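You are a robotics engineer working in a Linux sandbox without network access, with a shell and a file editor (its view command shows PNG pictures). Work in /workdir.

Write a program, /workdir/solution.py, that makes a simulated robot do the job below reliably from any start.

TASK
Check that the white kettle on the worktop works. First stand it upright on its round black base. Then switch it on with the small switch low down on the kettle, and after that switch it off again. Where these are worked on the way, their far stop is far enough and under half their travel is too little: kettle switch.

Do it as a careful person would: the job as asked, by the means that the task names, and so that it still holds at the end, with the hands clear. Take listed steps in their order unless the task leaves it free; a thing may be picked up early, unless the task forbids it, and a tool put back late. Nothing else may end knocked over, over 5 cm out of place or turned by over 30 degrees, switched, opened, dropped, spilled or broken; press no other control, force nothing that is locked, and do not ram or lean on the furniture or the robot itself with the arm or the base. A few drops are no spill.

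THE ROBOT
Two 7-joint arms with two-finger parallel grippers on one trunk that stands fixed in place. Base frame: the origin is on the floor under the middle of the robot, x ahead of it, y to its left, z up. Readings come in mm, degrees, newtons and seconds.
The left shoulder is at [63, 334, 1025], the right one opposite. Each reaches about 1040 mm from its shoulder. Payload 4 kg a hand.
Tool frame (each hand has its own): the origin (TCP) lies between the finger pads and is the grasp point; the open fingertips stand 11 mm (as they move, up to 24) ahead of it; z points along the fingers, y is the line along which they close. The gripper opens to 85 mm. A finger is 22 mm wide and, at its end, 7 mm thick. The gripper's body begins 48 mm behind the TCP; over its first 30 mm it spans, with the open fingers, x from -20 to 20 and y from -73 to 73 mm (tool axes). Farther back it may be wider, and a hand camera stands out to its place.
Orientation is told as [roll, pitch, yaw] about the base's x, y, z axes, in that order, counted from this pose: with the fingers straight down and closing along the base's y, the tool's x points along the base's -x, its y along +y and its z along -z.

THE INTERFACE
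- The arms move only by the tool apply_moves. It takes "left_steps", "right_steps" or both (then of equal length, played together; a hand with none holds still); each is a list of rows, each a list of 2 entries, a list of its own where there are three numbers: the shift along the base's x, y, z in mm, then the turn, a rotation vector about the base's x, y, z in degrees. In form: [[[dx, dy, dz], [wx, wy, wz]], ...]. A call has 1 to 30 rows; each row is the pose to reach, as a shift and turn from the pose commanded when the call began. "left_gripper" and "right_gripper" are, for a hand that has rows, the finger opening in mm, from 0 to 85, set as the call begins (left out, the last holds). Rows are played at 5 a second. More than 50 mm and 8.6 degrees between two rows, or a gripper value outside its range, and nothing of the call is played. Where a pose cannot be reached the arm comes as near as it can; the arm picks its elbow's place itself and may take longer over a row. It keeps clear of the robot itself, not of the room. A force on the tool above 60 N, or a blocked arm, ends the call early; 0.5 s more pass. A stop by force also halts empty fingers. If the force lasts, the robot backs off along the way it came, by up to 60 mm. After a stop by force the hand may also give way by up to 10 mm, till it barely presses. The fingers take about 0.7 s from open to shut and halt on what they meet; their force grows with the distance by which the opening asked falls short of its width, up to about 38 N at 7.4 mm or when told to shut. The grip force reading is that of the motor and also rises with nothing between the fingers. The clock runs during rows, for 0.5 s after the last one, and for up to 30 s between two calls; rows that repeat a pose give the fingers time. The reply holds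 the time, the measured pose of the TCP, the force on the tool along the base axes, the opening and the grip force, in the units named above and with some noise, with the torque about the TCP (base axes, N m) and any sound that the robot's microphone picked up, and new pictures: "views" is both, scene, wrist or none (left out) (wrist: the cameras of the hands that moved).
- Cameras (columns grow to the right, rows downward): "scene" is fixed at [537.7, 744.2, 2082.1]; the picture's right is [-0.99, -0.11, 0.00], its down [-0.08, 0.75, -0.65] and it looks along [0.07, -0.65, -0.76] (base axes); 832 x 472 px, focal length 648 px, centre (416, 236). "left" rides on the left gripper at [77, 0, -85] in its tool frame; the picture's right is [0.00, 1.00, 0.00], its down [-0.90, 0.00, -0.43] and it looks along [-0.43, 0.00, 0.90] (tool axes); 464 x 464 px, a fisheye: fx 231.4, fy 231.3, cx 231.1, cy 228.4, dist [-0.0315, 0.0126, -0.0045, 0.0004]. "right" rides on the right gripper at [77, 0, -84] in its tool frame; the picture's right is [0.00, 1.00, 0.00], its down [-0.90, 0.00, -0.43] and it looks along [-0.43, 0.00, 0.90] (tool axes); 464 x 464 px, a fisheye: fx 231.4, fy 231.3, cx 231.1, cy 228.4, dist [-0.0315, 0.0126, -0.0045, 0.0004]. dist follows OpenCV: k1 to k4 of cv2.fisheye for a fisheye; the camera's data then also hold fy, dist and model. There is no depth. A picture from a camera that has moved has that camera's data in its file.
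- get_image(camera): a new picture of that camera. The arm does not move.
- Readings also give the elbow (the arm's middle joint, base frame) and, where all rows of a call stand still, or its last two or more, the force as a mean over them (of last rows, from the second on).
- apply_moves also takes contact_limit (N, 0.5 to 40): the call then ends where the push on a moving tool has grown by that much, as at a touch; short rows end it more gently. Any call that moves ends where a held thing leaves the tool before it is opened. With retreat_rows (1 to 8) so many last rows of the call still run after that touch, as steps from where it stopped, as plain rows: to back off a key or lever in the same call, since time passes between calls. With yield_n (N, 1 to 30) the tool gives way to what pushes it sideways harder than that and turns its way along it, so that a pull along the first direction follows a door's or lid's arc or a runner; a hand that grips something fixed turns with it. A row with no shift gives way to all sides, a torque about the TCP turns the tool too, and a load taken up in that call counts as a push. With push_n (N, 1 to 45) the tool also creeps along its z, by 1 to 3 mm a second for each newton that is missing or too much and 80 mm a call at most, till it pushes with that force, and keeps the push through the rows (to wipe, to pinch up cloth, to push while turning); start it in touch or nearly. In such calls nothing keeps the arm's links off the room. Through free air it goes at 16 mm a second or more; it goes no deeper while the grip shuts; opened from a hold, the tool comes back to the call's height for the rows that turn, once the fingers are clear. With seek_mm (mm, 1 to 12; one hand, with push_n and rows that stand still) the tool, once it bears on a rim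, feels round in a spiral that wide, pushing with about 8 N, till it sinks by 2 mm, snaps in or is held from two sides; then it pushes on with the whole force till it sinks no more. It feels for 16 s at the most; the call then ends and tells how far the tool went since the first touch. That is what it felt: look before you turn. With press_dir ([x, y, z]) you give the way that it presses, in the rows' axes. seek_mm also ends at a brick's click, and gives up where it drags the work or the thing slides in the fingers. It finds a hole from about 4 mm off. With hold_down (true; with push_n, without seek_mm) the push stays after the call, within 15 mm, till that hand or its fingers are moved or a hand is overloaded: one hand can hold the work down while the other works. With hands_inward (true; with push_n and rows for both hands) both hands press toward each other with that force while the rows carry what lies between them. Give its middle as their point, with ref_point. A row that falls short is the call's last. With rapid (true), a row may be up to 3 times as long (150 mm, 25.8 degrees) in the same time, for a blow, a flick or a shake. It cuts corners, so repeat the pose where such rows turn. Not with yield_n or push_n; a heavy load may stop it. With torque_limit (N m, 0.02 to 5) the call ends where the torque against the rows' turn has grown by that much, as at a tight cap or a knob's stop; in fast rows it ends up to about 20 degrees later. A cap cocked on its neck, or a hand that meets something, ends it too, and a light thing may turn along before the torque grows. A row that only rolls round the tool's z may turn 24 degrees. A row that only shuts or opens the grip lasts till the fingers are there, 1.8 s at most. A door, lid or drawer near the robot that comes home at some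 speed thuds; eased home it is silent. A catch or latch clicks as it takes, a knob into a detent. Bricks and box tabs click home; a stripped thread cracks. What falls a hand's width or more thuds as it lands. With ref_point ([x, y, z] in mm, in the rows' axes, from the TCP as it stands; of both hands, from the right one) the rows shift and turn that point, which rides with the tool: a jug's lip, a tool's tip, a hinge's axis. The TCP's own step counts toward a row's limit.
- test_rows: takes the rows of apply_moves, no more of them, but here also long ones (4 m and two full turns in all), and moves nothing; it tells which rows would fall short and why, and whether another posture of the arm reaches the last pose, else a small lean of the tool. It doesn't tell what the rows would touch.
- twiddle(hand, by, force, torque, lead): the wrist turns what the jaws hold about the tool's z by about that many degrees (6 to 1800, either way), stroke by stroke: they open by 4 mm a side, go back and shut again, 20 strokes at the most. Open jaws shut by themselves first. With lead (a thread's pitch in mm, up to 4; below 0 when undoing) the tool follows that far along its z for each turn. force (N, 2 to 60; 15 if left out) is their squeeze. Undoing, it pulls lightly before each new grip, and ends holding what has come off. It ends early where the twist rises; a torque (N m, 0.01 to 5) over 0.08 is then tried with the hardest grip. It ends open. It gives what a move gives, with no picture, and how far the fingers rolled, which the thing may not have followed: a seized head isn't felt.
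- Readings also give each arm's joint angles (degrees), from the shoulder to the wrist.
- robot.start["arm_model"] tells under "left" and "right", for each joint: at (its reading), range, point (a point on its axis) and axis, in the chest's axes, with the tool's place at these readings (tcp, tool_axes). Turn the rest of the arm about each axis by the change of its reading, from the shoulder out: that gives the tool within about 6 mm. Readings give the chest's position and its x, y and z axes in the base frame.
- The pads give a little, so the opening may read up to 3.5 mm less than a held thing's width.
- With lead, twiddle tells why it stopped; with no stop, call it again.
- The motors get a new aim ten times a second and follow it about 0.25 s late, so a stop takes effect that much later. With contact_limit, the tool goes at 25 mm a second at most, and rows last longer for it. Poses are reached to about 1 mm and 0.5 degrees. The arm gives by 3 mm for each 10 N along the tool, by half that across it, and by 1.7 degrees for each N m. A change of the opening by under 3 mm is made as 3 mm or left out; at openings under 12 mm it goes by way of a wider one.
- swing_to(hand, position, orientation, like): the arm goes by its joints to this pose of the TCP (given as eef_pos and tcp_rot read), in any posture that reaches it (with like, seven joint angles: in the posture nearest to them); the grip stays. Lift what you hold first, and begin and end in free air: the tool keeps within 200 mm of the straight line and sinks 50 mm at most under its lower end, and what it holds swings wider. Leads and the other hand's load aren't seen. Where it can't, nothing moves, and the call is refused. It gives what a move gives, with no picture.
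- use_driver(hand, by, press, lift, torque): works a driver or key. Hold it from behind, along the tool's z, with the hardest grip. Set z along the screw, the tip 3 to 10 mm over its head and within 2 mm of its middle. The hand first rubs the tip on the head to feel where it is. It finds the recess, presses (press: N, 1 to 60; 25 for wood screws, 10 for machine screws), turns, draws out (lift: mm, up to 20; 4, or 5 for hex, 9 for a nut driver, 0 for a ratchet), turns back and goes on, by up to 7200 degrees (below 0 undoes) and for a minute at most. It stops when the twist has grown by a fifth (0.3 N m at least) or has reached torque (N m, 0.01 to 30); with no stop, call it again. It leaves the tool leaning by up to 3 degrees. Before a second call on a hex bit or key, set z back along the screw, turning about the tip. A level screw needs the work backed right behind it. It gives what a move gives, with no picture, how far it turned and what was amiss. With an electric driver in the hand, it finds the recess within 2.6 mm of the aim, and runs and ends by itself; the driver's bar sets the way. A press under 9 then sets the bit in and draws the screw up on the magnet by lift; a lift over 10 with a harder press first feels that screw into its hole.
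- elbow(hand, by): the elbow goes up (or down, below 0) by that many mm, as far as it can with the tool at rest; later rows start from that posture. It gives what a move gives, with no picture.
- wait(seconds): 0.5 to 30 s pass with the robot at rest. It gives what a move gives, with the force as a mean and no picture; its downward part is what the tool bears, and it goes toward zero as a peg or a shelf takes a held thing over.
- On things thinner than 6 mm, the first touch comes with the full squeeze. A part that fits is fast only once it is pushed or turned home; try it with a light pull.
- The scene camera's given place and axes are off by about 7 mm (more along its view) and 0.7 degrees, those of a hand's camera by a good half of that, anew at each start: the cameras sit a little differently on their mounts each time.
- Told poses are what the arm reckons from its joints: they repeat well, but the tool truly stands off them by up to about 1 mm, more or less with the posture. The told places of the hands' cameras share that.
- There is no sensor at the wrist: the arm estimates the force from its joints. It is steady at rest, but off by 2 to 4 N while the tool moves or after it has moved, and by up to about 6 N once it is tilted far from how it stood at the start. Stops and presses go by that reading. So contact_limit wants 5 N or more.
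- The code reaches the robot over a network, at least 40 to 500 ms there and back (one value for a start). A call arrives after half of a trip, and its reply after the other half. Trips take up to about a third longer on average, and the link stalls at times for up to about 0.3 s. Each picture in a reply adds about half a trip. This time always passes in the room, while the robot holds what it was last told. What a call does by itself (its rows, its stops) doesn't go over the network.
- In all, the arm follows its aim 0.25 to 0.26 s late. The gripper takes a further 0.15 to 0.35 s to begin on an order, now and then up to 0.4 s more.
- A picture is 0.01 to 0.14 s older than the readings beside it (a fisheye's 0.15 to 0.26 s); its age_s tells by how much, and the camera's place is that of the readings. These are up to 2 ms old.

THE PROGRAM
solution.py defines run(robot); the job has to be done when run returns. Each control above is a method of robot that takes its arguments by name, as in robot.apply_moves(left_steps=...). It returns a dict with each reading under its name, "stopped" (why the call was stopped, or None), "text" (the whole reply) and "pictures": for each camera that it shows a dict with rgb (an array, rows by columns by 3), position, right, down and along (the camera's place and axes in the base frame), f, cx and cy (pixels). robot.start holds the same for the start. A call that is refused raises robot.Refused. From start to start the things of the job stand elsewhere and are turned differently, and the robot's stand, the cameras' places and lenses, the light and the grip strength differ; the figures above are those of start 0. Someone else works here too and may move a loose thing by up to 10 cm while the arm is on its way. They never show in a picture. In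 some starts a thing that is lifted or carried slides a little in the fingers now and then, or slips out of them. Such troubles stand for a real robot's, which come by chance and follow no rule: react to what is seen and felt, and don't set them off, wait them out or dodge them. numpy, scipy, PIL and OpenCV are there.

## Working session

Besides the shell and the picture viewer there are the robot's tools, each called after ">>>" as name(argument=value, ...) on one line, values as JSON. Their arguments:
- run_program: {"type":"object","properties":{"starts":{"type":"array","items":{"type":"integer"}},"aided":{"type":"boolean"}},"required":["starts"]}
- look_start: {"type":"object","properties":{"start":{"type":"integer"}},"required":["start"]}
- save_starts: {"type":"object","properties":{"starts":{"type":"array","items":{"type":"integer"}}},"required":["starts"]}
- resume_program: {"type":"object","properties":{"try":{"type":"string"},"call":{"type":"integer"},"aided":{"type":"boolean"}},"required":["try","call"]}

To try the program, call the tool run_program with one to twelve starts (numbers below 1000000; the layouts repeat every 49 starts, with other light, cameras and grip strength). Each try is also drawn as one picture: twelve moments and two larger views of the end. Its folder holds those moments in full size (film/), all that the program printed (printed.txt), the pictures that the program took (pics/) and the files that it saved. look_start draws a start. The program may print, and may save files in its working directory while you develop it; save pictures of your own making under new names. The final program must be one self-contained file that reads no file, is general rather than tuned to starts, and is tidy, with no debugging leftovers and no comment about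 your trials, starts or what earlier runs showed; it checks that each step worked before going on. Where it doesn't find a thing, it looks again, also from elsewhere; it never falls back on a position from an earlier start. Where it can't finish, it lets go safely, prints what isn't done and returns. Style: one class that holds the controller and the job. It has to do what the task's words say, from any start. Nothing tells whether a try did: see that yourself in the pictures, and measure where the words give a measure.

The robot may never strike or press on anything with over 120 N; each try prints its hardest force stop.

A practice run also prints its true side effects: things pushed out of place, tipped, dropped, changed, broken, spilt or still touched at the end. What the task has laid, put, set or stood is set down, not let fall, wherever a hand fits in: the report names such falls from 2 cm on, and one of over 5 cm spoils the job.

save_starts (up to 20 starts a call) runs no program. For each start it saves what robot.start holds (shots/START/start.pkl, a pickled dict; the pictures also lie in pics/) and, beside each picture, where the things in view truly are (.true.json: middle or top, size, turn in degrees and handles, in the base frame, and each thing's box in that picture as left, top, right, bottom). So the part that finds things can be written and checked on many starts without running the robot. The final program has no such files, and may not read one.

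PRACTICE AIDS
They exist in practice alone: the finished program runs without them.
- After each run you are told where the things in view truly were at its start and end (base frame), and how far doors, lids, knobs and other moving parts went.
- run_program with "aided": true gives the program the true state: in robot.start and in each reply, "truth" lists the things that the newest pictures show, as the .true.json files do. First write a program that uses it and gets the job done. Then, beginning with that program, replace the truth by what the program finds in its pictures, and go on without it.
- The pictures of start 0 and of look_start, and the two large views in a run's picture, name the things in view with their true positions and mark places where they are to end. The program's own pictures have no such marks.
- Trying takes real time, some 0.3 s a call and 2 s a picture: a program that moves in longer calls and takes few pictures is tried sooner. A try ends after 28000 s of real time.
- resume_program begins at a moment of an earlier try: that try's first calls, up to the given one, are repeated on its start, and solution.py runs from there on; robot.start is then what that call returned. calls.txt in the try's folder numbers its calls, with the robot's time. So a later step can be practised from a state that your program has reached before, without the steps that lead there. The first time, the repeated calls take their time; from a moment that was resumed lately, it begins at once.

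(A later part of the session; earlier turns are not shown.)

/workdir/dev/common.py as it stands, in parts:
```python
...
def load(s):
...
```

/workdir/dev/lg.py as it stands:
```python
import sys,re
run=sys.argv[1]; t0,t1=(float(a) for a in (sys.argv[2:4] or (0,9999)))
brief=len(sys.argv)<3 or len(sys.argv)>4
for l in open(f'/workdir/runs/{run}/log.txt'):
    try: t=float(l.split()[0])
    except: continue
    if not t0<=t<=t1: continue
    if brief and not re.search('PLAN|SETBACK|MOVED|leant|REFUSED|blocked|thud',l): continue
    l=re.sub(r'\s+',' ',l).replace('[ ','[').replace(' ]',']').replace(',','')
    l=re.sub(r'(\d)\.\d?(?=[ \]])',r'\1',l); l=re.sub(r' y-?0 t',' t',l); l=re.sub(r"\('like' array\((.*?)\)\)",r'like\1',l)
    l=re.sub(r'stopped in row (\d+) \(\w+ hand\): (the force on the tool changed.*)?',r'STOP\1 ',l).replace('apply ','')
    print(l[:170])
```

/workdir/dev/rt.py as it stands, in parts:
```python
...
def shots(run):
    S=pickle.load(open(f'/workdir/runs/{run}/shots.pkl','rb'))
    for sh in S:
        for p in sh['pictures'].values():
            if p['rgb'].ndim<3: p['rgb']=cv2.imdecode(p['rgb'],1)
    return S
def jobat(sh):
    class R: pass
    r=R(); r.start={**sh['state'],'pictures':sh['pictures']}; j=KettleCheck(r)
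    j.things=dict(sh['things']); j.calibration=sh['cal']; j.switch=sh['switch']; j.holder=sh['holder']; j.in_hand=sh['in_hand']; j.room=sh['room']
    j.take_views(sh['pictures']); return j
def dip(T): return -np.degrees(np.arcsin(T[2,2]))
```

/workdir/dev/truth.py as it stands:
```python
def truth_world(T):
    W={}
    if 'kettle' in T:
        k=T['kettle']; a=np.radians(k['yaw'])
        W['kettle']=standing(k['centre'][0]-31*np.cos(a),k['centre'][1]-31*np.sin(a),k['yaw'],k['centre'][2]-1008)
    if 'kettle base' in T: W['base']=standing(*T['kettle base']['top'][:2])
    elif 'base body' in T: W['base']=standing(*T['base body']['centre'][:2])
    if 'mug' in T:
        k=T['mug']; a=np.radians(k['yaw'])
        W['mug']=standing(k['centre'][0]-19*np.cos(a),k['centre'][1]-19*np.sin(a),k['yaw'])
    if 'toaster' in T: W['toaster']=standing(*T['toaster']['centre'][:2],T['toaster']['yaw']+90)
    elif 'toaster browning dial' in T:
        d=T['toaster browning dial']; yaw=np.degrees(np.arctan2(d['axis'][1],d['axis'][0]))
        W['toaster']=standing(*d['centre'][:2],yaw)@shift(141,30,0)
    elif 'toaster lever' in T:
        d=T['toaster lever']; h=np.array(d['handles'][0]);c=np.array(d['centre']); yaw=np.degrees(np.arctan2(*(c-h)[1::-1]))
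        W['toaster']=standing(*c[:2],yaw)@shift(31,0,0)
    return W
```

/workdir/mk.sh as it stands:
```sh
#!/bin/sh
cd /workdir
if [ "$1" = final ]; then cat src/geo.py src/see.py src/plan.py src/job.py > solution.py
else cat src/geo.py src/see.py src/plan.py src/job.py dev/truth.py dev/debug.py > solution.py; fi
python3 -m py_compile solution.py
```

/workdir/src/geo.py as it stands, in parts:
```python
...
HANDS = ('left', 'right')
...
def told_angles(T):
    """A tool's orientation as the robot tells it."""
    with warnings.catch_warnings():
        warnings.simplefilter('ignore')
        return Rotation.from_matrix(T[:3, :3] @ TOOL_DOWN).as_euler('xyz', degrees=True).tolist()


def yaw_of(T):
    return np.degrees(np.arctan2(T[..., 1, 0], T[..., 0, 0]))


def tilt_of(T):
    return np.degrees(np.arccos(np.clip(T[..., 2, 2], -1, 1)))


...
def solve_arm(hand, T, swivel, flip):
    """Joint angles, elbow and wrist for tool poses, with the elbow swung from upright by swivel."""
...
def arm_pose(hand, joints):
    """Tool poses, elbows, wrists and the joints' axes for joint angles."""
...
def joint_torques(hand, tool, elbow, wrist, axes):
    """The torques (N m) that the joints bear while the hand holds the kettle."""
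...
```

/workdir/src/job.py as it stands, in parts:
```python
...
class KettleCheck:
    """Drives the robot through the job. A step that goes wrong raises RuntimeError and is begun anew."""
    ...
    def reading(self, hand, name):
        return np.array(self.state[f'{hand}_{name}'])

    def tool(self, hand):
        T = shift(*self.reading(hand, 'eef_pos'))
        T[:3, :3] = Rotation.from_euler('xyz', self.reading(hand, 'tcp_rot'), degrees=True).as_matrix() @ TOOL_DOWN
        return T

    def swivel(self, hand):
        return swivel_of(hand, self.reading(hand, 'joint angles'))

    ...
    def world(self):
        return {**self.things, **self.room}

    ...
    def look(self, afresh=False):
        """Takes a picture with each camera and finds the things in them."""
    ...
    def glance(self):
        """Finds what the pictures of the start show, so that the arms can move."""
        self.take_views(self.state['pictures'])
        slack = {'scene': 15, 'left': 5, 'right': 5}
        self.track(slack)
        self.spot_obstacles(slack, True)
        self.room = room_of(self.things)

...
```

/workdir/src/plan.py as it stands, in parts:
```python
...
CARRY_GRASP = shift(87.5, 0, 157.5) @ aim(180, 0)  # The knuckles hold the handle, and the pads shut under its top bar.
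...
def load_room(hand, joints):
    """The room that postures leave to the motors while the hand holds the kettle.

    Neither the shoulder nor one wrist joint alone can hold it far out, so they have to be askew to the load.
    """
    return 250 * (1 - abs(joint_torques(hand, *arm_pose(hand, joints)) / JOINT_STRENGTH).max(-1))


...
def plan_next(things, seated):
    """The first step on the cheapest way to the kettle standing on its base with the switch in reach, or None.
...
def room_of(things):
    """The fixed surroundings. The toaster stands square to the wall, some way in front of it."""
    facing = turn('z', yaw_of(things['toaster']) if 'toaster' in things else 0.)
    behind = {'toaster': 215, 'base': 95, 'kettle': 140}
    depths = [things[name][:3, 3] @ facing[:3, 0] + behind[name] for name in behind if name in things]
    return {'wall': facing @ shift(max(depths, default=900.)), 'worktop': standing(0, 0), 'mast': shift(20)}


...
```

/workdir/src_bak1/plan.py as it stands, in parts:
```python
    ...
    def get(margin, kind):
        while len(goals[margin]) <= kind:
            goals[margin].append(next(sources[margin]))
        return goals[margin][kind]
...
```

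>>> run_program(starts=[32414], aided=true)

```text
start 32414: the program ran to its end; ended at 228 s after 133 calls; force stops 0; side effects: none; picture: runs/040_start32414/film.png
truly, at the start (base frame, mm): kettle middle [676.0, -108.0, 1008.0], turned 2.0 degrees; kettle base top [961.0, 72.0, 927.0], turned -149.0 degrees; kettle switch middle [705.0, -204.0, 932.0], turned to -0.0 degrees (shut 0.0, open 14.0); kettle lid middle [648.0, -109.0, 1109.0], turned to -0.0 degrees (shut 0.0, open 82.0); mug middle [608.0, 178.0, 957.0], turned 161.0 degrees; toaster cancel button middle [710.0, -281.0, 948.0], slid to -0.0 (shut 0.0, open 2.0); toaster browning dial middle [707.0, -341.0, 948.0], turned to 100.0 degrees (shut 0.0, open 250.0)
truly, at the end (base frame, mm): kettle middle [931.0, 69.0, 1024.0], turned -175.0 degrees; kettle switch middle [898.0, 163.0, 948.0], turned to 0.0 degrees (shut 0.0, open 14.0); kettle lid middle [959.0, 71.0, 1125.0], turned to -0.0 degrees (shut 0.0, open 82.0); mug middle [608.0, 178.0, 957.0], turned 161.0 degrees; kettle base cord middle [1082.0, 61.0, 997.0]; kettle base middle [961.0, 72.0, 921.0], turned -59.0 degrees; kettle base plug middle [1088.0, -65.0, 1080.0], turned -89.0 degrees; toaster browning dial middle [707.0, -341.0, 948.0], turned to 100.0 degrees (shut 0.0, open 250.0); toaster cancel button middle [710.0, -281.0, 948.0], slid to -0.0 (shut 0.0, open 2.0); toaster lever middle [816.0, -309.0, 1036.0], slid to -0.0 (shut 0.0, open 76.0)
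truly, parts that move: kettle switch turns from 0 (shut) to 14 (open) degrees: -0 at the start, -0 to 14 on the way, 0 at the end; kettle lid turns from 0 (shut) to 82 (open) degrees: -0 at the start, -0 to -0 on the way, -0 at the end; toaster cancel button slides from 0 (shut) to 2 (open) mm: -0 at the start, -0 to -0 on the way, -0 at the end; toaster browning dial turns from 0 (shut) to 250 (open) degrees: 100 at the start, 100 to 100 on the way, 100 at the end; toaster lever slides from 0 (shut) to 76 (open) mm: -0 at the start, -0 to -0 on the way, -0 at the end; top pantry unit drawer slides from 0 (shut) to 475 (open) mm: 0 at the start, 0 to 0 on the way, 0 at the end; tap lever turns from 0 (shut) to 40 (open) degrees: -0 at the start, -0 to -0 on the way, -0 at the end
The kettle stands on its base and has been switched on and off.
```

```bash
cd /workdir && python3 dev/lg.py 040_start32414 40 190 | cut -c1-170 | head -120; cat runs/039_start32414/calls.txt | head -5; wc -l runs/039_start32414/calls.txt; ls runs/039_start32414/pics | wc -l
```

```text
 47 l 29 [606 -32 1090] F [0 0 2] g 24 q [67 56 62 37 -8 90 30] s54 
 49 l 3 [606 -32 1090] F [0 0 2] g 50 q [67 56 62 37 -8 90 30] s54 
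 51 l 3 [584 -52 1124] F [0 -0 0] g 50 q [66 56 61 27 -8 100 29] s55 
 51 LOOK4 k q0.92 [646 -110 910] y116 t0 err[0 0 0 -0] ; b q0.76 [961 71 911] t0 err[0 -0 1 0] tt0 0.1s 
 51 spot mug [615 155] 45 true (array([626 172]) np.float64(161.0)) 
 60 l 6 [545 -23 1290] F [-1 -1 2] g 50 q [73 42 67 27 -3 99 28] s57 
 60 LOOK5 k q0.94 [645 -110 910] y116 t0 err[-0 0 0 -0] ; b q0.81 [960 71 911] t0 err[-0 -0 1 0] tt0 0.1s 
 60 PLAN left carry to -174 n17 True [51 27 66 101 62 -86 -69] [30 30 40 40 40 50 50 50 50 50 50 50 50 60 70 70 70] 
 72 swing l 0 [729 34 1366] F [-0 0 1] g 49 q [55 26 62 88 52 -48 -48] s29 
 75 swing l 0 [587 9 1291] F [2 1 -0] g 50 q [50 23 62 102 65 -82 -68] s25 
 76 swing l 0 [587 9 1291] F [0 0 -0] g 50 q [53 25 66 102 64 -85 -69] s28 
 76 LOOK6 k q0.89 [646 -110 910] y116 t0 err[0 0 0 -0] ; b q0.76 [961 70 911] t0 err[0 -1 1 0] tt0 0.1s 
 87 l 9 [588 8 1068] F [-0 0 0] g 49 q [37 47 46 117 50 -102 -39] s32 
 87 LOOK7 k q0.83 [645 -111 910] y116 t0 err[0 -0 0 -0] ; b q0.82 [961 71 911] t0 err[0 -1 1 0] tt0 0.1s 
 91 l 3 [608 -33 1068] F [-0 0 1] g 50 q [40 48 44 112 46 -96 -41] s31 
 93 l 3 [608 -32 1068] F [-0 0 1] g 22 q [41 47 44 112 46 -96 -42] s31 
 94 l 2 [608 -32 1088] F [0 1 -14] g 22 q [42 44 46 112 50 -92 -44] s30 t47 
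 94 LOOK8 k q0.75 [645 -107 929] y116 t1 err[-0 0 0 -0] ; b q0.80 [961 70 912] t0 err[-0 -1 2 0] tt1 0.1s 
 97 l 2 [615 -28 1088] F [-0 -1 -14] g 22 q [47 43 45 118 37 -87 -40] s29 t45 
 99 swing l 0 [615 -28 1088] F [-1 0 -15] g 22 q [50 44 50 118 37 -89 -43] s33 t54 
 100 l 3 [648 -37 1091] F [-0 -0 -13] g 22 q [48 46 50 112 37 -85 -47] s34 t43 
 101 swing l 0 [648 -37 1091] F [-0 0 -14] g 22 q [48 46 50 112 37 -85 -47] s34 t43 like[53 53 60 110 33 -90 -54] 
 103 swing l 0 [647 -38 1093] F [-0 -0 -13] g 22 q [54 51 61 112 34 -90 -55] s44 t33 
 104 l 2 [645 -14 1092] F [-2 0 -12] g 22 q [60 49 63 119 27 -84 -52] s44 t42 
 104 LOOK9 k q0.77 [708 -73 932] y136 t0 err[1 -0 0 -0] ; b q0.78 [962 70 911] t0 err[1 -1 1 0] tt1 0.1s 
 107 l 3 [678 -22 1093] F [0 -0 -12] g 22 q [58 51 61 113 26 -80 -54] s44 t38 
 108 l 3 [712 -32 1092] F [-1 0 -12] g 22 q [55 54 60 105 26 -77 -57] s45 t33 
 109 l 2 [710 -12 1092] F [-0 0 -13] g 22 q [61 52 62 111 18 -69 -54] s45 t51 
 109 LOOK10 k q0.80 [782 -62 934] y146 t0 err[0 -1 0 0] ; b q0.68 [963 72 910] t0 err[2 0 0 0] tt1 1.2s 
 113 l 2 [732 3 1098] F [-1 0 -13] g 22 q [57 53 62 107 20 -69 -55] s46 t45 
 114 l 2 [753 14 1111] F [-1 0 -11] g 22 q [54 52 62 104 22 -68 -57] s46 t38 
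 116 l 2 [753 35 1127] F [-0 1 -12] g 22 q [60 50 65 106 16 -58 -55] s46 t55 
 116 LOOK11 k q0.87 [833 -3 969] y155 t0 err[0 -1 0 0] ; b q0.61 [962 71 910] t0 err[1 -0 0 0] tt1 1.2s 
 120 l 2 [776 47 1134] F [0 -1 -13] g 22 q [58 51 65 103 17 -56 -56] s46 t48 
 121 l 2 [796 59 1135] F [-2 -1 -13] g 22 q [54 52 64 99 20 -56 -58] s47 t39 
 122 l 2 [799 79 1135] F [0 0 -11] g 22 q [60 53 67 100 9 -45 -54] s49 t52 
 122 LOOK12 k q0.83 [885 56 977] y166 t0 err[1 -0 0 0] ; b q0.67 [962 71 910] t0 err[1 -0 0 0] tt0 0.4s 
 125 l 2 [818 74 1136] F [-2 -1 -11] g 22 q [64 58 71 93 -2 -29 -51] s56 t51 
 127 l 2 [805 82 1135] F [-2 0 -11] g 22 q [70 65 79 90 -20 -14 -44] s66 t59 
 128 l 3 [839 73 1134] F [-2 0 -12] g 22 q [66 66 78 83 -20 -11 -44] s67 t44 
 128 LOOK13 k q0.82 [926 82 975] y-175 t0 err[0 1 0 0] ; b q0.74 [962 71 910] t0 err[1 -0 0 0] tt1 0.1s 
 132 l 3 [872 64 1134] F [-2 -0 -13] g 22 q [62 70 79 74 -23 -5 -44] s70 t25 
 132 LOOK14 k q0.83 [960 72 975] y-174 t0 err[1 -0 -0 -0] ; b q0.77 [962 71 910] t0 err[1 -0 0 0] tt0 0.1s 
 134 l 1 [872 63 1134] F [-2 0 -13] g 22 q [62 70 79 74 -23 -5 -44] s70 t25 
 135 l 1 [875 63 1134] F [-3 1 -12] g 22 q [62 70 79 74 -23 -5 -44] s70 t23 
 136 l 3 [874 62 1102] F [-1 0 -11] g 22 q [62 73 80 75 -25 -7 -46] s73 t23 
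 136 LOOK15 k q0.82 [963 70 943] y-174 t0 err[2 -0 -0 -0] ; b q0.77 [962 71 910] t0 err[1 -0 0 0] tt0 0.1s 
 140 l 18 [874 62 1084] F [-2 0 -4] g 22 q [62 76 81 76 -27 -8 -46] s75 t23 STOP10 
 140 LOOK16 k q0.82 [964 71 926] y-174 t0 err[3 0 0 -0] ; b q0.76 [962 71 910] t0 err[1 -0 0 0] tt0 0.1s 
 145 l 3 [874 60 1080] F [-2 0 2] g 49 q [62 77 81 76 -28 -8 -47] s75 
 147 l 3 [830 57 1080] F [-1 1 2] g 49 q [68 75 80 85 -27 -11 -46] s74 
 147 LOOK17 k q0.88 [962 70 926] y-174 t0 err[1 0 0 -0] ; b q0.77 [961 71 910] t0 err[0 -0 0 0] tt0 0.1s 
 158 l 7 [830 58 1290] F [-1 0 0] g 49 q [66 54 81 69 -17 7 -36] s63 
 158 LOOK18 k q0.90 [963 71 925] y-174 t0 err[2 1 -0 -0] ; b q0.77 [962 71 910] t0 err[1 -0 0 0] tt0 0.1s 
 158 PLAN left switch dip 46 [-6 42 0 30 -46 67 68] [] 
 164 swing l 0 [840 310 1543] F [0 1 0] g 49 q [35 40 58 60 -39 -31 25] s40 
 170 swing l 0 [830 203 1290] F [-0 0 0] g 49 q [-6 42 -1 30 -45 67 68] s-1 
 170 LOOK19 k q0.91 [963 71 926] y-174 t0 err[2 0 0 -0] ; b q0.72 [962 71 910] t0 err[1 -0 0 0] tt0 0.1s 
 184 l 12 [873 196 988] F [1 0 1] g 49 q [-4 63 0 29 -40 66 67] s-0 
 184 LOOK20 k q0.87 [962 70 925] y-174 t0 err[1 0 -0 -0] ; b q0.41 [962 71 910] t0 err[1 -0 0 0] tt0 1.5s 
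 184 SWITCH glow -0.00 [0.55 0.29 0.25] true 0 
 189 l 3 [890 171 954] F [-0 -0 2] g 49 q [-1 68 0 22 -39 67 64] s0 
1 6.3 s swing_to
2 11.8 s swing_to
3 12.0 s get_image
4 12.3 s get_image
5 12.7 s get_image
278 runs/039_start32414/calls.txt
300
```

```bash
cd /workdir && python3 - <<'E'
L=[l.split() for l in open('runs/039_start32414/calls.txt')]
print(' '.join(f"{l[0]}:{float(l[1]):.0f}{l[3][0]}" for l in L))
print([l for l in L if len(l)>4][:5])
E
ls runs/039_start32414/pics | head -12; ls runs/039_start32414/pics | tail -4; cat runs/039_start32414/pics/$(ls runs/039_start32414/pics | grep left.json | sed -n 10p)
```

```text
1:6s 2:12s 3:12g 4:12g 5:13g 6:18s 7:24s 8:25g 9:25g 10:25g 11:34a 12:34g 13:34g 14:34g 15:37a 16:39a 17:47a 18:49a 19:52a 20:52g 21:52g 22:52g 23:60a 24:61g 25:61g 26:62g 27:72s 28:75s 29:76s 30:76g 31:77g 32:77g 33:87a 34:87g 35:88g 36:88g 37:91a 38:93a 39:94a 40:94g 41:95g 42:95g 43:97a 44:99a 45:100a 46:101g 47:101g 48:101g 49:102a 50:106a 51:106g 52:106g 53:106g 54:110a 55:112a 56:112g 57:112g 58:112g 59:122a 60:128s 61:132s 62:134a 63:137s 64:137g 65:137g 66:138g 67:144s 68:147s 69:147g 70:148g 71:148g 72:158a 73:158g 74:159g 75:159g 76:162a 77:164a 78:165a 79:166a 80:168a 81:168g 82:169g 83:169g 84:171a 85:174a 86:174g 87:174g 88:175g 89:185a 90:190s 91:192a 92:192g 93:193g 94:193g 95:200s 96:204s 97:204g 98:205g 99:205g 100:215a 101:216g 102:216g 103:216g 104:219a 105:221a 106:222a 107:223a 108:226a 109:227g 110:227g 111:228g 112:230a 113:233a 114:233g 115:234g 116:234g 117:244a 118:250s 119:251a 120:252g 121:252g 122:252g 123:259s 124:263s 125:263g 126:264g 127:264g 128:274a 129:274g 130:275g 131:275g 132:278a 133:280a 134:281a 135:282a 136:285a 137:285g 138:285g 139:285g 140:287a 141:290a 142:290g 143:290g 144:291g 145:301a 146:307s 147:309a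 148:309g 149:309g 150:310g 151:316s 152:322s 153:323s 154:323g 155:324g 156:324g 157:334a 158:334g 159:335g 160:335g 161:338a 162:340a 163:341a 164:342a 165:343a 166:344g 167:344g 168:344g 169:347a 170:349a 171:350g 172:350g 173:350g 174:359a 175:366s 176:370s 177:372a 178:372g 179:372g 180:373g 181:379s 182:385s 183:386s 184:387g 185:387g 186:387g 187:397a 188:398g 189:398g 190:398g 191:401a 192:403a 193:404a 194:405g 195:405g 196:405g 197:407a 198:409a 199:411a 200:412a 201:415a 202:415g 203:416g 204:416g 205:419a 206:421a 207:422g 208:422g 209:422g 210:432a 211:438s 212:441s 213:443a 214:443g 215:444g 216:444g 217:451s 218:455s 219:456s 220:456g 221:456g 222:457g 223:467a 224:467g 225:467g 226:468g 227:469s 228:472a 229:474a 230:475a 231:475g 232:475g 233:476g 234:477a 235:480a 236:480g 237:481g 238:481g 239:484a 240:486a 241:486g 242:487g 243:487g 244:497a 245:503s 246:506s 247:508a 248:508g 249:508g 250:509g 251:515s 252:519s 253:520s 254:520g 255:521g 256:521g 257:531a 258:532g 259:532g 260:532g 261:534s 262:536a 263:538a 264:539a 265:540g 266:540g 267:540g 268:542a 269:545a 270:545g 271:545g 272:546g 273:548a 274:551a 275:551g 276:552g 277:552g 278:562a
[]
000_left.json
000_left.png
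000_right.json
000_right.png
000_scene.json
000_scene.png
005_scene.json
005_scene.png
006_left.json
006_left.png
007_right.json
007_right.png
300_left.json
300_left.png
301_right.json
301_right.png
{"position": [623.8, 43.8, 1167.2], "right": [-0.82, -0.5725, 0.0071], "down": [-0.2561, 0.3556, -0.8988], "along": [0.512, -0.7389, -0.4382], "f": 231.4, "cx": 231.1, "cy": 228.4, "fy": 231.3, "dist": [-0.0315, 0.0126, -0.0045, 0.0004], "model": "fisheye", "age_s": 0.244}
```

```bash
cd /workdir && cat src/geo.py; cat dev/rt.py
```

```text
"""Stand the kettle on its base, switch it on, and switch it off again.

Lengths are in mm, angles in degrees, and a pose is a 4x4 matrix in the robot's base frame.
"""
import contextlib
import functools
import itertools
import warnings

import cv2
import numpy as np
from scipy.sparse import csr_matrix
from scipy.sparse.csgraph import dijkstra
from scipy.spatial import cKDTree
from scipy.spatial.transform import Rotation

HANDS = ('left', 'right')
OTHER = {'left': 'right', 'right': 'left'}
UP = np.array([0., 0., 1.])

# The arms.
SHOULDER = {'left': np.array([60., 330., 1025.]), 'right': np.array([60., -330., 1025.])}
SHOULDER_BALLS = np.array([(60, y, z, 55) for y in (330, -330) for z in range(745, 1026, 56)], float)
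JOINT_SIGN = {'left': np.array([-1, 1, 1, 1, 1, 1, 1]), 'right': np.array([1, 1, -1, 1, -1, 1, -1])}
UPPER_ARM, FOREARM, WRIST_TO_TCP, LINK_RADIUS = 420.8, 314.4, 309.5, 52.
JOINT_RANGE = np.array([(-175, -45, -175, 6, -175, -117, -175), (175, 126, 175, 145, 175, 117, 175)])
POSTURES = np.array([(swivel, flip) for swivel in range(-80, 81, 10) for flip in (1, -1)])
JOINT_STRENGTH = np.array([39., 39., 39., 39., 9., 9., 9.])
TOOL_DOWN = np.diag([-1., 1., -1.])

# The things. The kettle's frame lies in the middle of its foot, with x toward the handle.
WORKTOP = 910.
SEAT = 16.
HANDLE = np.array([(58, 0, 179), (96, 0, 179), (114, 0, 171), (122, 0, 153), (126.5, 0, 73),
                   (117, 0, 50), (94, 0, 40), (72, 0, 40)], float)
HANDLE_RADIUS = 11.5
SWITCH_BEARING, SWITCH_PIVOT, SWITCH_TRAVEL = -60., (72., 0., 22.), 14.


# ---------------------------------------------------------------- poses

def unit(v):
    return v / (np.linalg.norm(v, axis=-1, keepdims=True) + 1e-12)


def wrap(angle):
    return (np.asarray(angle) + 180) % 360 - 180


def shift(x=0., y=0., z=0.):
    """Translations; the arguments may be arrays."""
    xyz = np.stack(np.broadcast_arrays(x, y, z), -1)
    T = np.tile(np.eye(4), xyz.shape[:-1] + (1, 1))
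    T[..., :3, 3] = xyz
    return T


def spin(rotvec):
    """Rotations by rotation vectors."""
    rotvec = np.asarray(rotvec, float)
    T = np.tile(np.eye(4), rotvec.shape[:-1] + (1, 1))
    R = Rotation.from_rotvec(rotvec.reshape(-1, 3), degrees=True).as_matrix()
    T[..., :3, :3] = R.reshape(rotvec.shape[:-1] + (3, 3))
    return T


def turn(axis, angle):
    """Rotations about the x, y or z axis."""
    i, j = {'x': (1, 2), 'y': (2, 0), 'z': (0, 1)}[axis]
    sin, cos = np.sin(np.radians(angle)), np.cos(np.radians(angle))
    T = np.tile(np.eye(4), sin.shape + (1, 1))
    T[..., i, i], T[..., i, j], T[..., j, i], T[..., j, j] = cos, -sin, sin, cos
    return T


def aim(bearing, dip):
    """The tool pointing along a bearing and down by dip, with its camera on top."""
    return turn('z', bearing) @ turn('y', np.asarray(dip) - 90.) @ turn('x', 180.)


def standing(x, y, yaw=0., height=0.):
    return shift(x, y, WORKTOP + height) @ turn('z', yaw)


def told_angles(T):
    """A tool's orientation as the robot tells it."""
    with warnings.catch_warnings():
        warnings.simplefilter('ignore')
        return Rotation.from_matrix(T[:3, :3] @ TOOL_DOWN).as_euler('xyz', degrees=True).tolist()


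def yaw_of(T):
    return np.degrees(np.arctan2(T[..., 1, 0], T[..., 0, 0]))


def tilt_of(T):
    return np.degrees(np.arccos(np.clip(T[..., 2, 2], -1, 1)))


def place(T, points):
    """Points of the frame T in its parent frame."""
    return points @ np.swapaxes(T[..., :3, :3], -1, -2) + T[..., None, :3, 3]


def local(T, points):
    """Points of the parent frame in the frame T."""
    return (points - T[:3, 3]) @ T[:3, :3]


def offset(A, B):
    """The shift and the rotation vector that lead from pose A to pose B."""
    turned = Rotation.from_matrix(B[:3, :3] @ A[:3, :3].T).as_rotvec(degrees=True)
    return B[:3, 3] - A[:3, 3], turned


def line(A, B, step=25., angle=6.):
    """Evenly spaced poses from A (left out) to B."""
    moved, turned = offset(A, B)
    count = max(1, int(np.ceil(max(np.linalg.norm(moved) / step, np.linalg.norm(turned) / angle))))
    share = np.arange(1, count + 1)[:, None] / count
    T = spin(share * turned) @ A
    T[:, :3, 3] = A[:3, 3] + share * moved
    return T


def route(poses, step=25., angle=6.):
    """Evenly spaced poses through a list of poses, the first included."""
    return np.concatenate([[poses[0]]] + [line(A, B, step, angle) for A, B in zip(poses, poses[1:])])


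def switch_frame(angle):
    """The switch's frame in the kettle's: on its pivot, with x along the paddle."""
    return turn('z', SWITCH_BEARING) @ shift(*SWITCH_PIVOT) @ turn('y', angle)


# ---------------------------------------------------------------- the robot's body

def euler_zyz(M, sign):
    middle = sign * np.arccos(np.clip(M[..., 2, 2], -1, 1))
    return np.degrees(np.stack([np.arctan2(sign * M[..., 1, 2], sign * M[..., 0, 2]), middle,
                                np.arctan2(sign * M[..., 2, 1], -sign * M[..., 2, 0])], -1))


def solve_arm(hand, T, swivel, flip):
    """Joint angles, elbow and wrist for tool poses, with the elbow swung from upright by swivel."""
    wrist = T[..., :3, 3] - WRIST_TO_TCP * T[..., :3, 2]
    span = np.linalg.norm(wrist - SHOULDER[hand], axis=-1, keepdims=True)
    along = (wrist - SHOULDER[hand]) / span
    span = np.clip(span, UPPER_ARM - FOREARM + 1, UPPER_ARM + FOREARM - 0.01)
    ahead = (UPPER_ARM ** 2 - FOREARM ** 2 + span ** 2) / (2 * span)
    up = unit(UP - along[..., 2:] * along)
    swivel = np.radians(swivel)
    out = np.cos(swivel) * up + np.sin(swivel) * np.cross(along, up)
    elbow = ahead * along + np.sqrt(UPPER_ARM ** 2 - ahead ** 2) * out
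    upper, fore = unit(elbow), unit(span * along - elbow)
    hinge = unit(np.cross(upper, fore))
    upper_axes = np.stack([np.cross(hinge, upper), hinge, upper], -1)
    fore_axes = np.stack([np.cross(hinge, fore), hinge, fore], -1)
    first, second = euler_zyz(upper_axes, 1), euler_zyz(upper_axes, -1)
    joints = np.concatenate([
        np.where((abs(first[..., 2:]) < 130) | (first[..., 1:2] > 35), first, second),
        np.degrees(np.arccos((upper * fore).sum(-1, keepdims=True))),
        euler_zyz(np.swapaxes(fore_axes, -1, -2) @ T[..., :3, :3] * [-1, -1, 1], flip)], -1)
    return joints * JOINT_SIGN[hand], SHOULDER[hand] + elbow, wrist


def arm_pose(hand, joints):
    """Tool poses, elbows, wrists and the joints' axes for joint angles."""
    frames = [shift(*SHOULDER[hand])]
    angles = np.moveaxis(joints * JOINT_SIGN[hand], -1, 0)
    for axis, angle, length in zip('zyzyzyz', angles, (0, 0, UPPER_ARM, FOREARM, 0, 0, WRIST_TO_TCP)):
        frames.append(frames[-1] @ turn(axis, angle))
        frames[-1][..., :3, 3] += length * frames[-1][..., :3, 2]
    axes = np.stack([frame[..., :3, 2 - i % 2] for i, frame in enumerate(frames[1:])], -2) * JOINT_SIGN[hand][:, None]
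    return frames[-1] * [-1, -1, 1, 1], frames[3][..., :3, 3], frames[4][..., :3, 3], axes


def swivel_of(hand, joints):
    """How far the elbow is swung from upright, about the line from the shoulder to the wrist."""
    _, elbow, wrist, _ = arm_pose(hand, joints)
    along, out = unit(wrist - SHOULDER[hand]), elbow - SHOULDER[hand]
    up = unit(UP - along[..., 2:] * along)
    return np.degrees(np.arctan2((out * np.cross(along, up)).sum(-1), (out * up).sum(-1)))


def track_arm(hand, joints, path):
    """The joint angles along a path, which the robot follows from each posture with the least motion."""
    track = [joints]
    for T in np.repeat(path[1:], 2, 0):
        tool, elbow, wrist, axes = arm_pose(hand, joints)
        pivots = np.stack(3 * [SHOULDER[hand] + 0 * elbow] + [elbow] + 3 * [wrist], 1)
        J = np.concatenate([np.cross(axes, tool[:, None, :3, 3] - pivots) / WRIST_TO_TCP, axes], -1)
        askew = np.cross(tool[:, :3, :3], T[:3, :3], axis=-2).sum(-1) / 2
        error = np.column_stack([(T - tool)[:, :3, 3] / WRIST_TO_TCP, askew])
        step = J @ np.linalg.solve(np.swapaxes(J, 1, 2) @ J + 1e-4 * np.eye(6), error[..., None])
        joints = joints + np.degrees(step[..., 0])
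        track.append(joints)
    return np.stack(track[::2], 1)


def joint_torques(hand, tool, elbow, wrist, axes):
    """The torques (N m) that the joints bear while the hand holds the kettle."""
    shoulder = SHOULDER[hand] + 0 * elbow
    links = ((shoulder, elbow, 22.8, 214), (elbow, wrist, 15.8, 158), (wrist, tool[..., :3, 3], 40.3, 238))
    torques = np.zeros(axes.shape[:-1])
    pivots = np.stack(3 * [shoulder] + [elbow] + 3 * [wrist], -2)
    for (root, tip, weight, middle), joints in zip(links, (3, 4, 7)):
        lever = (root + middle * unit(tip - root))[..., None, :] - pivots
        leverage = lever[..., 0] * axes[..., 1] - lever[..., 1] * axes[..., 0]
        torques[..., :joints] += weight / 1000 * leverage[..., :joints]
    return torques


def link_points(hand, elbow, wrist, count=5):
    """Points along the upper arm and the forearm."""
    share = np.linspace(0, 1, count + 1)[1:, None]
    elbow, wrist = elbow[..., None, :], wrist[..., None, :]
    return np.concatenate([SHOULDER[hand] + share * (elbow - SHOULDER[hand]), elbow + share * (wrist - elbow)], -2)


def joint_room(joints):
    """How many degrees the joints keep from the ends of their travel."""
    return np.minimum(JOINT_RANGE[1] - joints, joints - JOINT_RANGE[0]).min(-1)


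def hand_balls(gap):
    """Spheres (x, y, z, radius) that cover the hand, in the tool frame."""
    half = gap / 2
    out = np.sqrt(57.5 ** 2 - (half - 5.5) ** 2) - 44
    finger = [(x, half + 5, out + z, 6) for x in (-5, 5) for z in (5, -7, -19)]
    finger += [(x, half + 7.5, out - 33.5, 6.5) for x in (-13, 13)]
    finger += [(x, half / 2 + 10, out / 2 - 55, 7) for x in (-13, 13)]
    finger += [(0, half + 20, out - 40, 14), (0, half / 2 + 40, out - 62, 15), (0, 52, -82, 20), (-8, 7, -57, 9),
               (8, 7, -57, 9), (-16, 14, -84, 22), (16, 14, -84, 22), (80, 8, -98, 27), (60, 25, -150, 33)]
    finger = np.array(finger)
    middle = [(0, 0, -112, 40), (-42, 0, -100, 25), (0, 0, -150, 46), (0, 0, -190, 46),
              (0, 0, -230, 46), (0, 0, -270, 48), (0, 0, -WRIST_TO_TCP, 54)]
    return np.concatenate([finger, finger * [1, -1, 1, 1], middle])


# ---------------------------------------------------------------- distances to the things

def box_distance(p, centre, half):
    d = abs(p - centre) - half
    return np.linalg.norm(np.maximum(d, 0), axis=-1) + np.minimum(d.max(-1), 0)


def can_distance(p, x, radius, top, taper=0.):
    side = np.hypot(p[..., 0] - x, p[..., 1]) - radius + taper * np.clip(p[..., 2], 0, top)
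    above = np.maximum(p[..., 2] - top, -p[..., 2])
    return np.hypot(np.maximum(side, 0), np.maximum(above, 0)) + np.minimum(np.maximum(side, above), 0)


def tube_distance(p, chain, radius):
    nearest = np.inf
    for a, b in zip(np.asarray(chain, float), np.asarray(chain, float)[1:]):
        share = np.clip((p - a) @ (b - a) / ((b - a) @ (b - a)), 0, 1)
        nearest = np.minimum(nearest, np.linalg.norm(p - a - share[..., None] * (b - a), axis=-1))
    return nearest - radius


def jug_distance(p):
    """The distance from the kettle's body and lid."""
    return np.minimum.reduce([can_distance(p, 0, 79, 200, 0.095), can_distance(p, 0, 35, 206),
                              can_distance(p, -13, 12, 226)])


def kettle_distance(p):
    paddle = box_distance(local(turn('z', SWITCH_BEARING), p), (102, 0, 18), (24, 13, 7))
    spout = tube_distance(p, [(-50, 0, 165), (-68, 0, 188)], 14)
    return np.minimum.reduce([jug_distance(p), paddle, spout, tube_distance(p, HANDLE, HANDLE_RADIUS)])


def toaster_distance(p):
    return np.minimum(box_distance(p, (0, 0, 85), (115, 65, 85)) - 20,
                      box_distance(p, (-145, 0, 100), (20, 22, 75)))


DISTANCE = {'kettle': kettle_distance,
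            'toaster': toaster_distance,
            'base': lambda p: can_distance(p, 0, 90, 22),
            'mug': lambda p: np.minimum(can_distance(p, 0, 42, 96), box_distance(p, (56, 0, 55), (22, 22, 35))),
            'wall': lambda p: -p[..., 0],
            'worktop': lambda p: p[..., 2],
            'mast': lambda p: np.hypot(p[..., 0], p[..., 1]) - 30}


def distance(things, points):
    """How far points lie from the nearest of the things."""
    nearest = np.full(points.shape[:-1], 500.)
    for name, pose in things.items():
        nearest = np.minimum(nearest, DISTANCE[name](local(pose, points)))
    return nearest


def clearance(things, T, balls):
    """How far the spheres of a frame at the poses T keep from the things."""
    return (distance(things, place(T, balls[:, :3])) - balls[:, 3]).min(-1)


def without(things, *names):
    return {name: pose for name, pose in things.items() if name not in names}


def kettle_balls():
    """Spheres that cover the kettle's outline."""
    body = [(r * np.cos(a), r * np.sin(a), z, 10) for r, z in ((68, 10), (62, 80), (56, 150), (52, 195))
            for a in np.radians(np.arange(0, 360, 22.5))]
    paddle = place(turn('z', SWITCH_BEARING), np.array([(120, -7, 22), (120, 7, 22), (102, 0, 22)]))
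    bar = np.concatenate([HANDLE[1:-1], np.linspace(HANDLE[3], HANDLE[4], 5)[1:-1]])
    return np.concatenate([body, [(*p, 7) for p in paddle], [(*p, HANDLE_RADIUS) for p in bar], [(-68, 0, 188, 14)]])


KETTLE_BALLS = kettle_balls()
exec(open('/workdir/dev/vt.py').read())
for f in ('src/plan.py','src/job.py'): exec(compile(open('/workdir/'+f).read(),f,'exec'))
np.set_printoptions(suppress=True,precision=2,linewidth=200)
def shots(run):
    S=pickle.load(open(f'/workdir/runs/{run}/shots.pkl','rb'))
    for sh in S:
        for p in sh['pictures'].values():
            if p['rgb'].ndim<3: p['rgb']=cv2.imdecode(p['rgb'],1)
    return S
def jobat(sh):
    class R: pass
    r=R(); r.start={**sh['state'],'pictures':sh['pictures']}; j=KettleCheck(r)
    j.things=dict(sh['things']); j.calibration=sh['cal']; j.switch=sh['switch']; j.holder=sh['holder']; j.in_hand=sh['in_hand']; j.room=sh['room']
    j.take_views(sh['pictures']); return j
def dip(T): return -np.degrees(np.arcsin(T[2,2]))
```

```bash
cd /workdir && cat > dev/rp.py <<'E'
exec(open('/workdir/dev/rt.py').read())
import glob,json,os
from PIL import Image
def looks(run,ref):
    S=shots(ref); j=jobat(S[0]); eye={}
    def told(p):
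        T=np.eye(4); T[:3]=np.array([p[k] for k in('right','down','along','position')]).T; T[:3,:3]=Rotation.from_matrix(T[:3,:3]).as_matrix(); return T
    for h in HANDS: eye[h]=np.linalg.inv(j.tool(h))@told(S[0]['pictures'][h])
    fs=sorted(glob.glob(f'/workdir/runs/{run}/pics/*.png')); out=[]
    for i in range(0,len(fs),3):
        pics={}
        for f in fs[i:i+3]:
            c=f.split('_')[-1][:-4]; pics[c]={**json.load(open(f[:-4]+'.json')),'rgb':np.array(Image.open(f).convert('RGB'))}
        out.append((os.path.basename(fs[i])[:3],pics,{h:told(pics[h])@np.linalg.inv(eye[h]) for h in HANDS}))
    return S,out
E
cat > dev/t30.py <<'E'
exec(open('/workdir/dev/rp.py').read())
S,L=looks('039_start32414','040_start32414')
for i,(n,p,T) in enumerate(L):
    t=T['left']; print(i,n,t[:3,3].round(1),'bear %.1f dip %.1f'%(np.degrees(np.arctan2(t[1,2],t[0,2])),dip(t)),T['right'][:3,3].round())
E
python3 dev/t30.py
```

```text
0 000 [ 357.1  117.6 1187. ] bear -179.9 dip 90.0 [ 377. -264. 1167.]
1 005 [ 470.6  289.9 1290.1] bear -43.5 dip 54.9 [ 470. -290. 1290.]
2 012 [ 689.7  -55.2 1289.8] bear -64.9 dip 38.4 [ 470. -420. 1290.]
3 017 [ 724.9  -78.4 1123.7] bear -72.7 dip 49.1 [ 470. -420. 1290.]
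4 027 [ 583.9  -51.5 1123.3] bear 41.8 dip 48.8 [ 470. -420. 1290.]
5 032 [ 545.   -23.5 1289.8] bear 26.8 dip 43.6 [ 470. -420. 1290.]
6 039 [ 588.6    9.4 1290.9] bear -65.3 dip -0.4 [ 470. -420. 1290.]
7 044 [ 589.4    8.2 1068.2] bear -64.9 dip -0.4 [ 470. -420. 1290.]
8 051 [ 608.2  -33.1 1089. ] bear -65.3 dip 2.0 [ 470. -420. 1290.]
9 058 [ 669.9  -24.9 1090. ] bear -55.2 dip 0.5 [ 470. -420. 1290.]
10 063 [ 670.7  -24.4 1068.1] bear -55.3 dip -0.2 [ 470. -420. 1290.]
11 069 [ 659.4   -8.7 1064. ] bear -55.3 dip -0.3 [ 470. -420. 1290.]
12 079 [ 470.   289.7 1289.8] bear -39.4 dip 54.8 [ 470. -290. 1290.]
13 085 [ 644.8   12.5 1290.2] bear -55.3 dip -0.1 [ 470. -290. 1290.]
14 090 [ 645.6   12.3 1067.7] bear -54.9 dip 0.0 [ 470. -290. 1290.]
15 099 [ 669.5  -26.5 1067.3] bear -55.3 dip -2.3 [ 470. -290. 1289.]
16 104 [ 643.6    9.7 1068. ] bear -55.4 dip -3.4 [ 470. -290. 1290.]
17 111 [ 470.5  289.6 1290.3] bear -39.6 dip 54.9 [ 470. -290. 1290.]
18 117 [ 640.6    3.3 1290.7] bear -52.2 dip -0.1 [ 470. -290. 1290.]
19 122 [ 640.9    3.3 1067.4] bear -51.8 dip -0.4 [ 470. -290. 1290.]
20 130 [ 668.3  -34.8 1066.9] bear -52.2 dip -2.0 [ 470. -290. 1289.]
21 135 [ 640.4    0.5 1067.8] bear -52.7 dip -3.0 [ 470. -290. 1290.]
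22 142 [ 469.9  289.4 1290. ] bear -39.8 dip 55.0 [ 470. -290. 1290.]
23 147 [ 639.6    1.9 1290.2] bear -53.7 dip 0.0 [ 470. -290. 1290.]
24 151 [ 641.     2.  1068.2] bear -53.2 dip 0.0 [ 470. -290. 1290.]
25 159 [ 664.9  -36.6 1066.7] bear -54.0 dip -2.5 [ 470. -290. 1289.]
26 164 [ 638.5   -1.1 1069.7] bear -54.0 dip -3.4 [ 470. -290. 1290.]
27 171 [ 469.8  290.  1289.9] bear -40.1 dip 55.0 [ 470. -290. 1290.]
28 177 [ 640.    -2.5 1289.7] bear -54.1 dip -0.2 [ 470. -290. 1290.]
29 181 [ 640.5   -2.9 1066.8] bear -54.1 dip 0.1 [ 470. -290. 1290.]
30 189 [ 667.6  -39.8 1091. ] bear -54.1 dip -0.4 [ 470. -290. 1289.]
31 194 [ 641.3   -4.  1090.7] bear -54.1 dip -0.1 [ 470. -290. 1290.]
32 202 [ 470.4  289.8 1289.8] bear -39.6 dip 55.1 [ 470. -290. 1290.]
33 208 [ 637.2    2.7 1289.8] bear -54.3 dip -0.4 [ 470. -290. 1290.]
34 212 [ 638.1    2.3 1066.8] bear -54.0 dip 0.0 [ 470. -290. 1290.]
35 218 [ 664.3  -32.7 1088.6] bear -54.5 dip 1.2 [ 470. -290. 1289.]
36 226 [ 700.4  -15.2 1078.6] bear -34.7 dip 0.2 [ 470. -290. 1290.]
37 231 [ 662.9    9.2 1077.7] bear -34.2 dip 0.6 [ 470. -290. 1290.]
38 238 [ 470.2  290.  1289.9] bear -36.1 dip 55.2 [ 470. -290. 1290.]
39 244 [ 660.6   10.7 1290.1] bear -34.5 dip -0.4 [ 470. -290. 1290.]
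40 248 [ 661.4   11.4 1067.2] bear -34.4 dip -0.4 [ 470. -290. 1290.]
41 255 [ 698.4  -13.6 1089.7] bear -34.4 dip 1.8 [ 470. -290. 1289.]
42 260 [ 697.4  -14.8 1067.2] bear -34.4 dip -2.2 [ 470. -290. 1290.]
43 265 [ 660.9    9.7 1065.4] bear -34.4 dip -2.3 [ 470. -290. 1290.]
44 272 [ 469.9  290.2 1290.1] bear -35.8 dip 55.0 [ 470. -290. 1290.]
45 278 [ 662.3    8.2 1289.3] bear -34.4 dip -0.4 [ 470. -290. 1290.]
46 282 [ 662.7    8.7 1068.1] bear -34.4 dip -0.4 [ 470. -290. 1290.]
47 289 [ 700.3  -17.  1089.1] bear -34.2 dip 1.8 [ 470. -290. 1289.]
48 294 [ 699.9  -16.1 1067.6] bear -34.4 dip -2.1 [ 470. -290. 1289.]
49 299 [ 663.3    8.9 1066. ] bear -34.4 dip -2.2 [ 470. -290. 1290.]
```

```bash
cd /workdir && cat > dev/probe.py <<'E'

np.set_printoptions(suppress=True,precision=1,linewidth=200)
def run(robot):
    j=KettleCheck(robot)
    def show():
        q=j.reading('left','joint angles')
        print([l for l in j.state.get('text','').split('\n') if not l.startswith(('right_','chest'))], j.state.get('stopped'))
        print('swivel',j.swivel('left'),'load',load_room('left',q),joint_torques('left',*arm_pose('left',q)))
    show()
E
cat src/geo.py src/see.py src/plan.py src/job.py dev/probe.py > solution.py
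```

```text
(no output)
```

>>> resume_program(try="039_start32414", call=78, aided=true)

```text
start 32414: the program ran to its end; ended at 165 s after 0 calls; force stops 0; side effects: kettle is still touched; picture: runs/041_start32414/film.png
truly, at the start (base frame, mm): kettle middle [676.0, -108.0, 1008.0], turned 2.0 degrees; kettle base top [961.0, 72.0, 927.0], turned -149.0 degrees; kettle switch middle [705.0, -204.0, 932.0], turned to -0.0 degrees (shut 0.0, open 14.0); kettle lid middle [648.0, -109.0, 1109.0], turned to -0.0 degrees (shut 0.0, open 82.0); mug middle [608.0, 178.0, 957.0], turned 161.0 degrees; toaster cancel button middle [710.0, -281.0, 948.0], slid to -0.0 (shut 0.0, open 2.0); toaster browning dial middle [707.0, -341.0, 948.0], turned to 100.0 degrees (shut 0.0, open 250.0)
truly, at the end (base frame, mm): kettle middle [702.0, -65.0, 1015.0], turned 125.0 degrees; kettle base top [961.0, 72.0, 927.0], turned -149.0 degrees; kettle lid middle [722.0, -92.0, 1114.0], turned to -0.0 degrees (shut 0.0, open 82.0); mug middle [608.0, 178.0, 957.0], turned 161.0 degrees; toaster cancel button middle [710.0, -281.0, 948.0], slid to -0.0 (shut 0.0, open 2.0); top pantry unit drawer middle [726.0, -118.0, 777.0], slid to 0.0 (shut 0.0, open 475.0); toaster lever middle [816.0, -309.0, 1036.0], slid to -0.0 (shut 0.0, open 76.0); kettle base middle [961.0, 72.0, 921.0], turned -59.0 degrees; toaster browning dial middle [707.0, -341.0, 948.0], turned to 100.0 degrees (shut 0.0, open 250.0); toaster middle [847.0, -309.0, 1005.0], turned -89.0 degrees; kettle base plug middle [1088.0, -65.0, 1080.0], turned -89.0 degrees; kettle base cord middle [1082.0, 61.0, 997.0]
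truly, parts that move: kettle switch turns from 0 (shut) to 14 (open) degrees: -0 at the start, -0 to -0 on the way, 0 at the end; kettle lid turns from 0 (shut) to 82 (open) degrees: -0 at the start, -0 to -0 on the way, -0 at the end; toaster cancel button slides from 0 (shut) to 2 (open) mm: -0 at the start, -0 to -0 on the way, -0 at the end; toaster browning dial turns from 0 (shut) to 250 (open) degrees: 100 at the start, 100 to 100 on the way, 100 at the end; toaster lever slides from 0 (shut) to 76 (open) mm: -0 at the start, -0 to -0 on the way, -0 at the end; top pantry unit drawer slides from 0 (shut) to 475 (open) mm: 0 at the start, 0 to 0 on the way, 0 at the end; second pantry unit drawer slides from 0 (shut) to 475 (open) mm: 0 at the start, 0 to 0 on the way, 0 at the end; tap spout turns from 0 (shut) to 60 (open) degrees: 0 at the start, 0 to 0 on the way, 0 at the end
['time: 164.8', 'left_eef_pos: [672.1, -23.6, 1078.1]', 'left_tcp_rot: [8.8, 86.6, 134.0]', 'left_wrist_force: [-2.5, -0.1, -13.7]', 'left_moment: [0.86, 0.72, -0.12]', 'left_finger_gap: 23.7', 'left_grasp_force: 19.1', 'left_joint angles: [0.3, 40.6, -19.0, 105.5, -130.0, 53.0, 162.1]', 'left_elbow: [333.1, 334.1, 1345.0]', "left joints allow a turn about the tool's z of: [20.0, -360.0]"] None
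swivel -12.379976855476132 load -3.8232661908768617 [ 0.  32.   8.2 15.8  2.3 -9.1  0. ]
```

```bash
cd /workdir && ./mk.sh final && cat >> dev/rp.py <<'E'
class Stub:
    class Refused(Exception): pass
    def __init__(s,start): s.start=start; s.pics=None
    def get_image(s,camera): return {'text':'','pictures':{camera:s.pics[camera]}}
def setstate(j,look,sw=(0,0),gaps=(85,85)):
    n,p,T=look; j.robot.pics=p; j.state['pictures']=p
    for h,s_,g in zip(HANDS,sw,gaps):
        q,e,_=solve_arm(h,T[h],s_,1)
        j.state.update({h+'_eef_pos':T[h][:3,3],h+'_tcp_rot':told_angles(T[h]),h+'_elbow':e,h+'_joint angles':q,h+'_finger_gap':g})
def desc(j): return ' '.join(f"{n} {T[:3,3].round()} y{yaw_of(T):.0f} t{tilt_of(T):.1f};" for n,T in j.things.items())
E
cat > dev/t30.py <<'E'
exec(open('/workdir/dev/rp.py').read())
S,L=looks('039_start32414','040_start32414')
j=KettleCheck(Stub(S[0]['state']))
setstate(j,L[0]); j.state.update({k:v for k,v in S[0]['state'].items()}); j.glance(); print(desc(j))
sw={2:30,3:30,4:55,5:57,6:28,7:32,8:30,9:33,10:33,11:33}
for i in range(1,13):
    setstate(j,L[i],(sw.get(i,0),0),(85 if i in(1,12) else 22 if i in (8,9,10) else 50,85))
    if i==8: j.holder='left'; j.in_hand=np.linalg.inv(CARRY_GRASP)
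    if i==11: j.holder=None
    try: q=j.look(afresh=i in(1,12))
    except RuntimeError as e: print(e)
    print(i,{k:round(float(v),2) for k,v in q.items()},desc(j))
    if i in (1,12): j.room=room_of(j.things)
    if i in (5,12):
        p=plan_next(j.world(),False); print(p['do'],p['hand'],p.get('swivels'),p['postures'][0])
pickle.dump(j.world(),open('out/w32414.pkl','wb'))
E
python3 dev/t30.py
```

```text
kettle [ 642. -112.  910.] y2 t0.1; base [957.  69. 911.] y-0 t0.4; toaster [ 845. -310.  910.] y0 t0.0; mug [620. 155. 910.] y30 t0.0;
1 {'kettle': 0.92, 'base': 0.8} kettle [ 646. -109.  909.] y2 t0.3; base [961.  72. 910.] y-0 t0.4; toaster [ 845. -310.  910.] y0 t0.0; mug [625. 170. 910.] y135 t0.0;
2 {'kettle': 0.91, 'base': 0.79} kettle [ 646. -111.  911.] y2 t0.1; base [962.  70. 911.] y-0 t0.3; toaster [ 845. -310.  910.] y0 t0.0; mug [625. 170. 910.] y135 t0.0;
3 {'kettle': 0.85, 'base': 0.78} kettle [ 646. -111.  911.] y2 t0.2; base [962.  69. 911.] y-0 t0.3; toaster [ 845. -310.  910.] y0 t0.0; mug [625. 170. 910.] y135 t0.0;
4 {'kettle': 0.89, 'base': 0.73} kettle [ 644. -111.  910.] y115 t0.2; base [961.  70. 912.] y-0 t0.3; toaster [ 845. -310.  910.] y0 t0.0; mug [625. 170. 910.] y135 t0.0;
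5 {'kettle': 0.93, 'base': 0.8} kettle [ 644. -112.  910.] y115 t0.2; base [961.  70. 911.] y-0 t0.4; toaster [ 845. -310.  910.] y0 t0.0; mug [625. 170. 910.] y135 t0.0;
carry left [30. 30. 30. 40. 40. 50. 50. 50. 50. 50. 50. 50. 50. 60. 60. 60.] [ 49.81  27.57  64.52  99.81  62.3  -87.3  -69.69]
6 {'kettle': 0.9, 'base': 0.75} kettle [ 645. -112.  911.] y115 t0.1; base [962.  69. 912.] y-0 t0.3; toaster [ 845. -310.  910.] y0 t0.0; mug [625. 170. 910.] y135 t0.0;
7 {'kettle': 0.83, 'base': 0.82} kettle [ 644. -112.  911.] y115 t0.2; base [961.  70. 911.] y-0 t0.2; toaster [ 845. -310.  910.] y0 t0.0; mug [625. 170. 910.] y135 t0.0;
the kettle has slid in the fingers
8 {'kettle': 0.83, 'base': 0.82} kettle [ 644. -108.  928.] y115 t1.7; base [961.  69. 912.] y-0 t0.2; toaster [ 845. -310.  910.] y0 t0.0; mug [625. 170. 910.] y135 t0.0;
the kettle has slid in the fingers
9 {'kettle': 0.83, 'base': 0.82} kettle [720. -96. 932.] y125 t0.2; base [962.  71. 911.] y-0 t0.2; toaster [ 845. -310.  910.] y0 t0.0; mug [625. 170. 910.] y135 t0.0;
the kettle has slid in the fingers
10 {'kettle': 0.83, 'base': 0.82} kettle [722. -97. 911.] y125 t0.5; base [962.  71. 911.] y-0 t0.1; toaster [ 845. -310.  910.] y0 t0.0; mug [625. 170. 910.] y135 t0.0;
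11 {'kettle': 0.82, 'base': 0.77} kettle [721. -96. 911.] y125 t0.2; base [962.  70. 911.] y-0 t0.1; toaster [ 845. -310.  910.] y0 t0.0; mug [625. 170. 910.] y135 t0.0;
12 {'kettle': 0.94, 'base': 0.8} kettle [721. -97. 910.] y125 t0.2; base [961.  70. 911.] y-0 t0.1; toaster [ 845. -310.  910.] y0 t0.0; mug [620. 170. 910.] y165 t0.0;
carry left [-80. -80. -80. -80. -80. -80. -80. -80. -80. -80. -80. -80. -80.] [ -37.82   59.4  -105.48   97.78  -69.59  -14.76  127.62]
```

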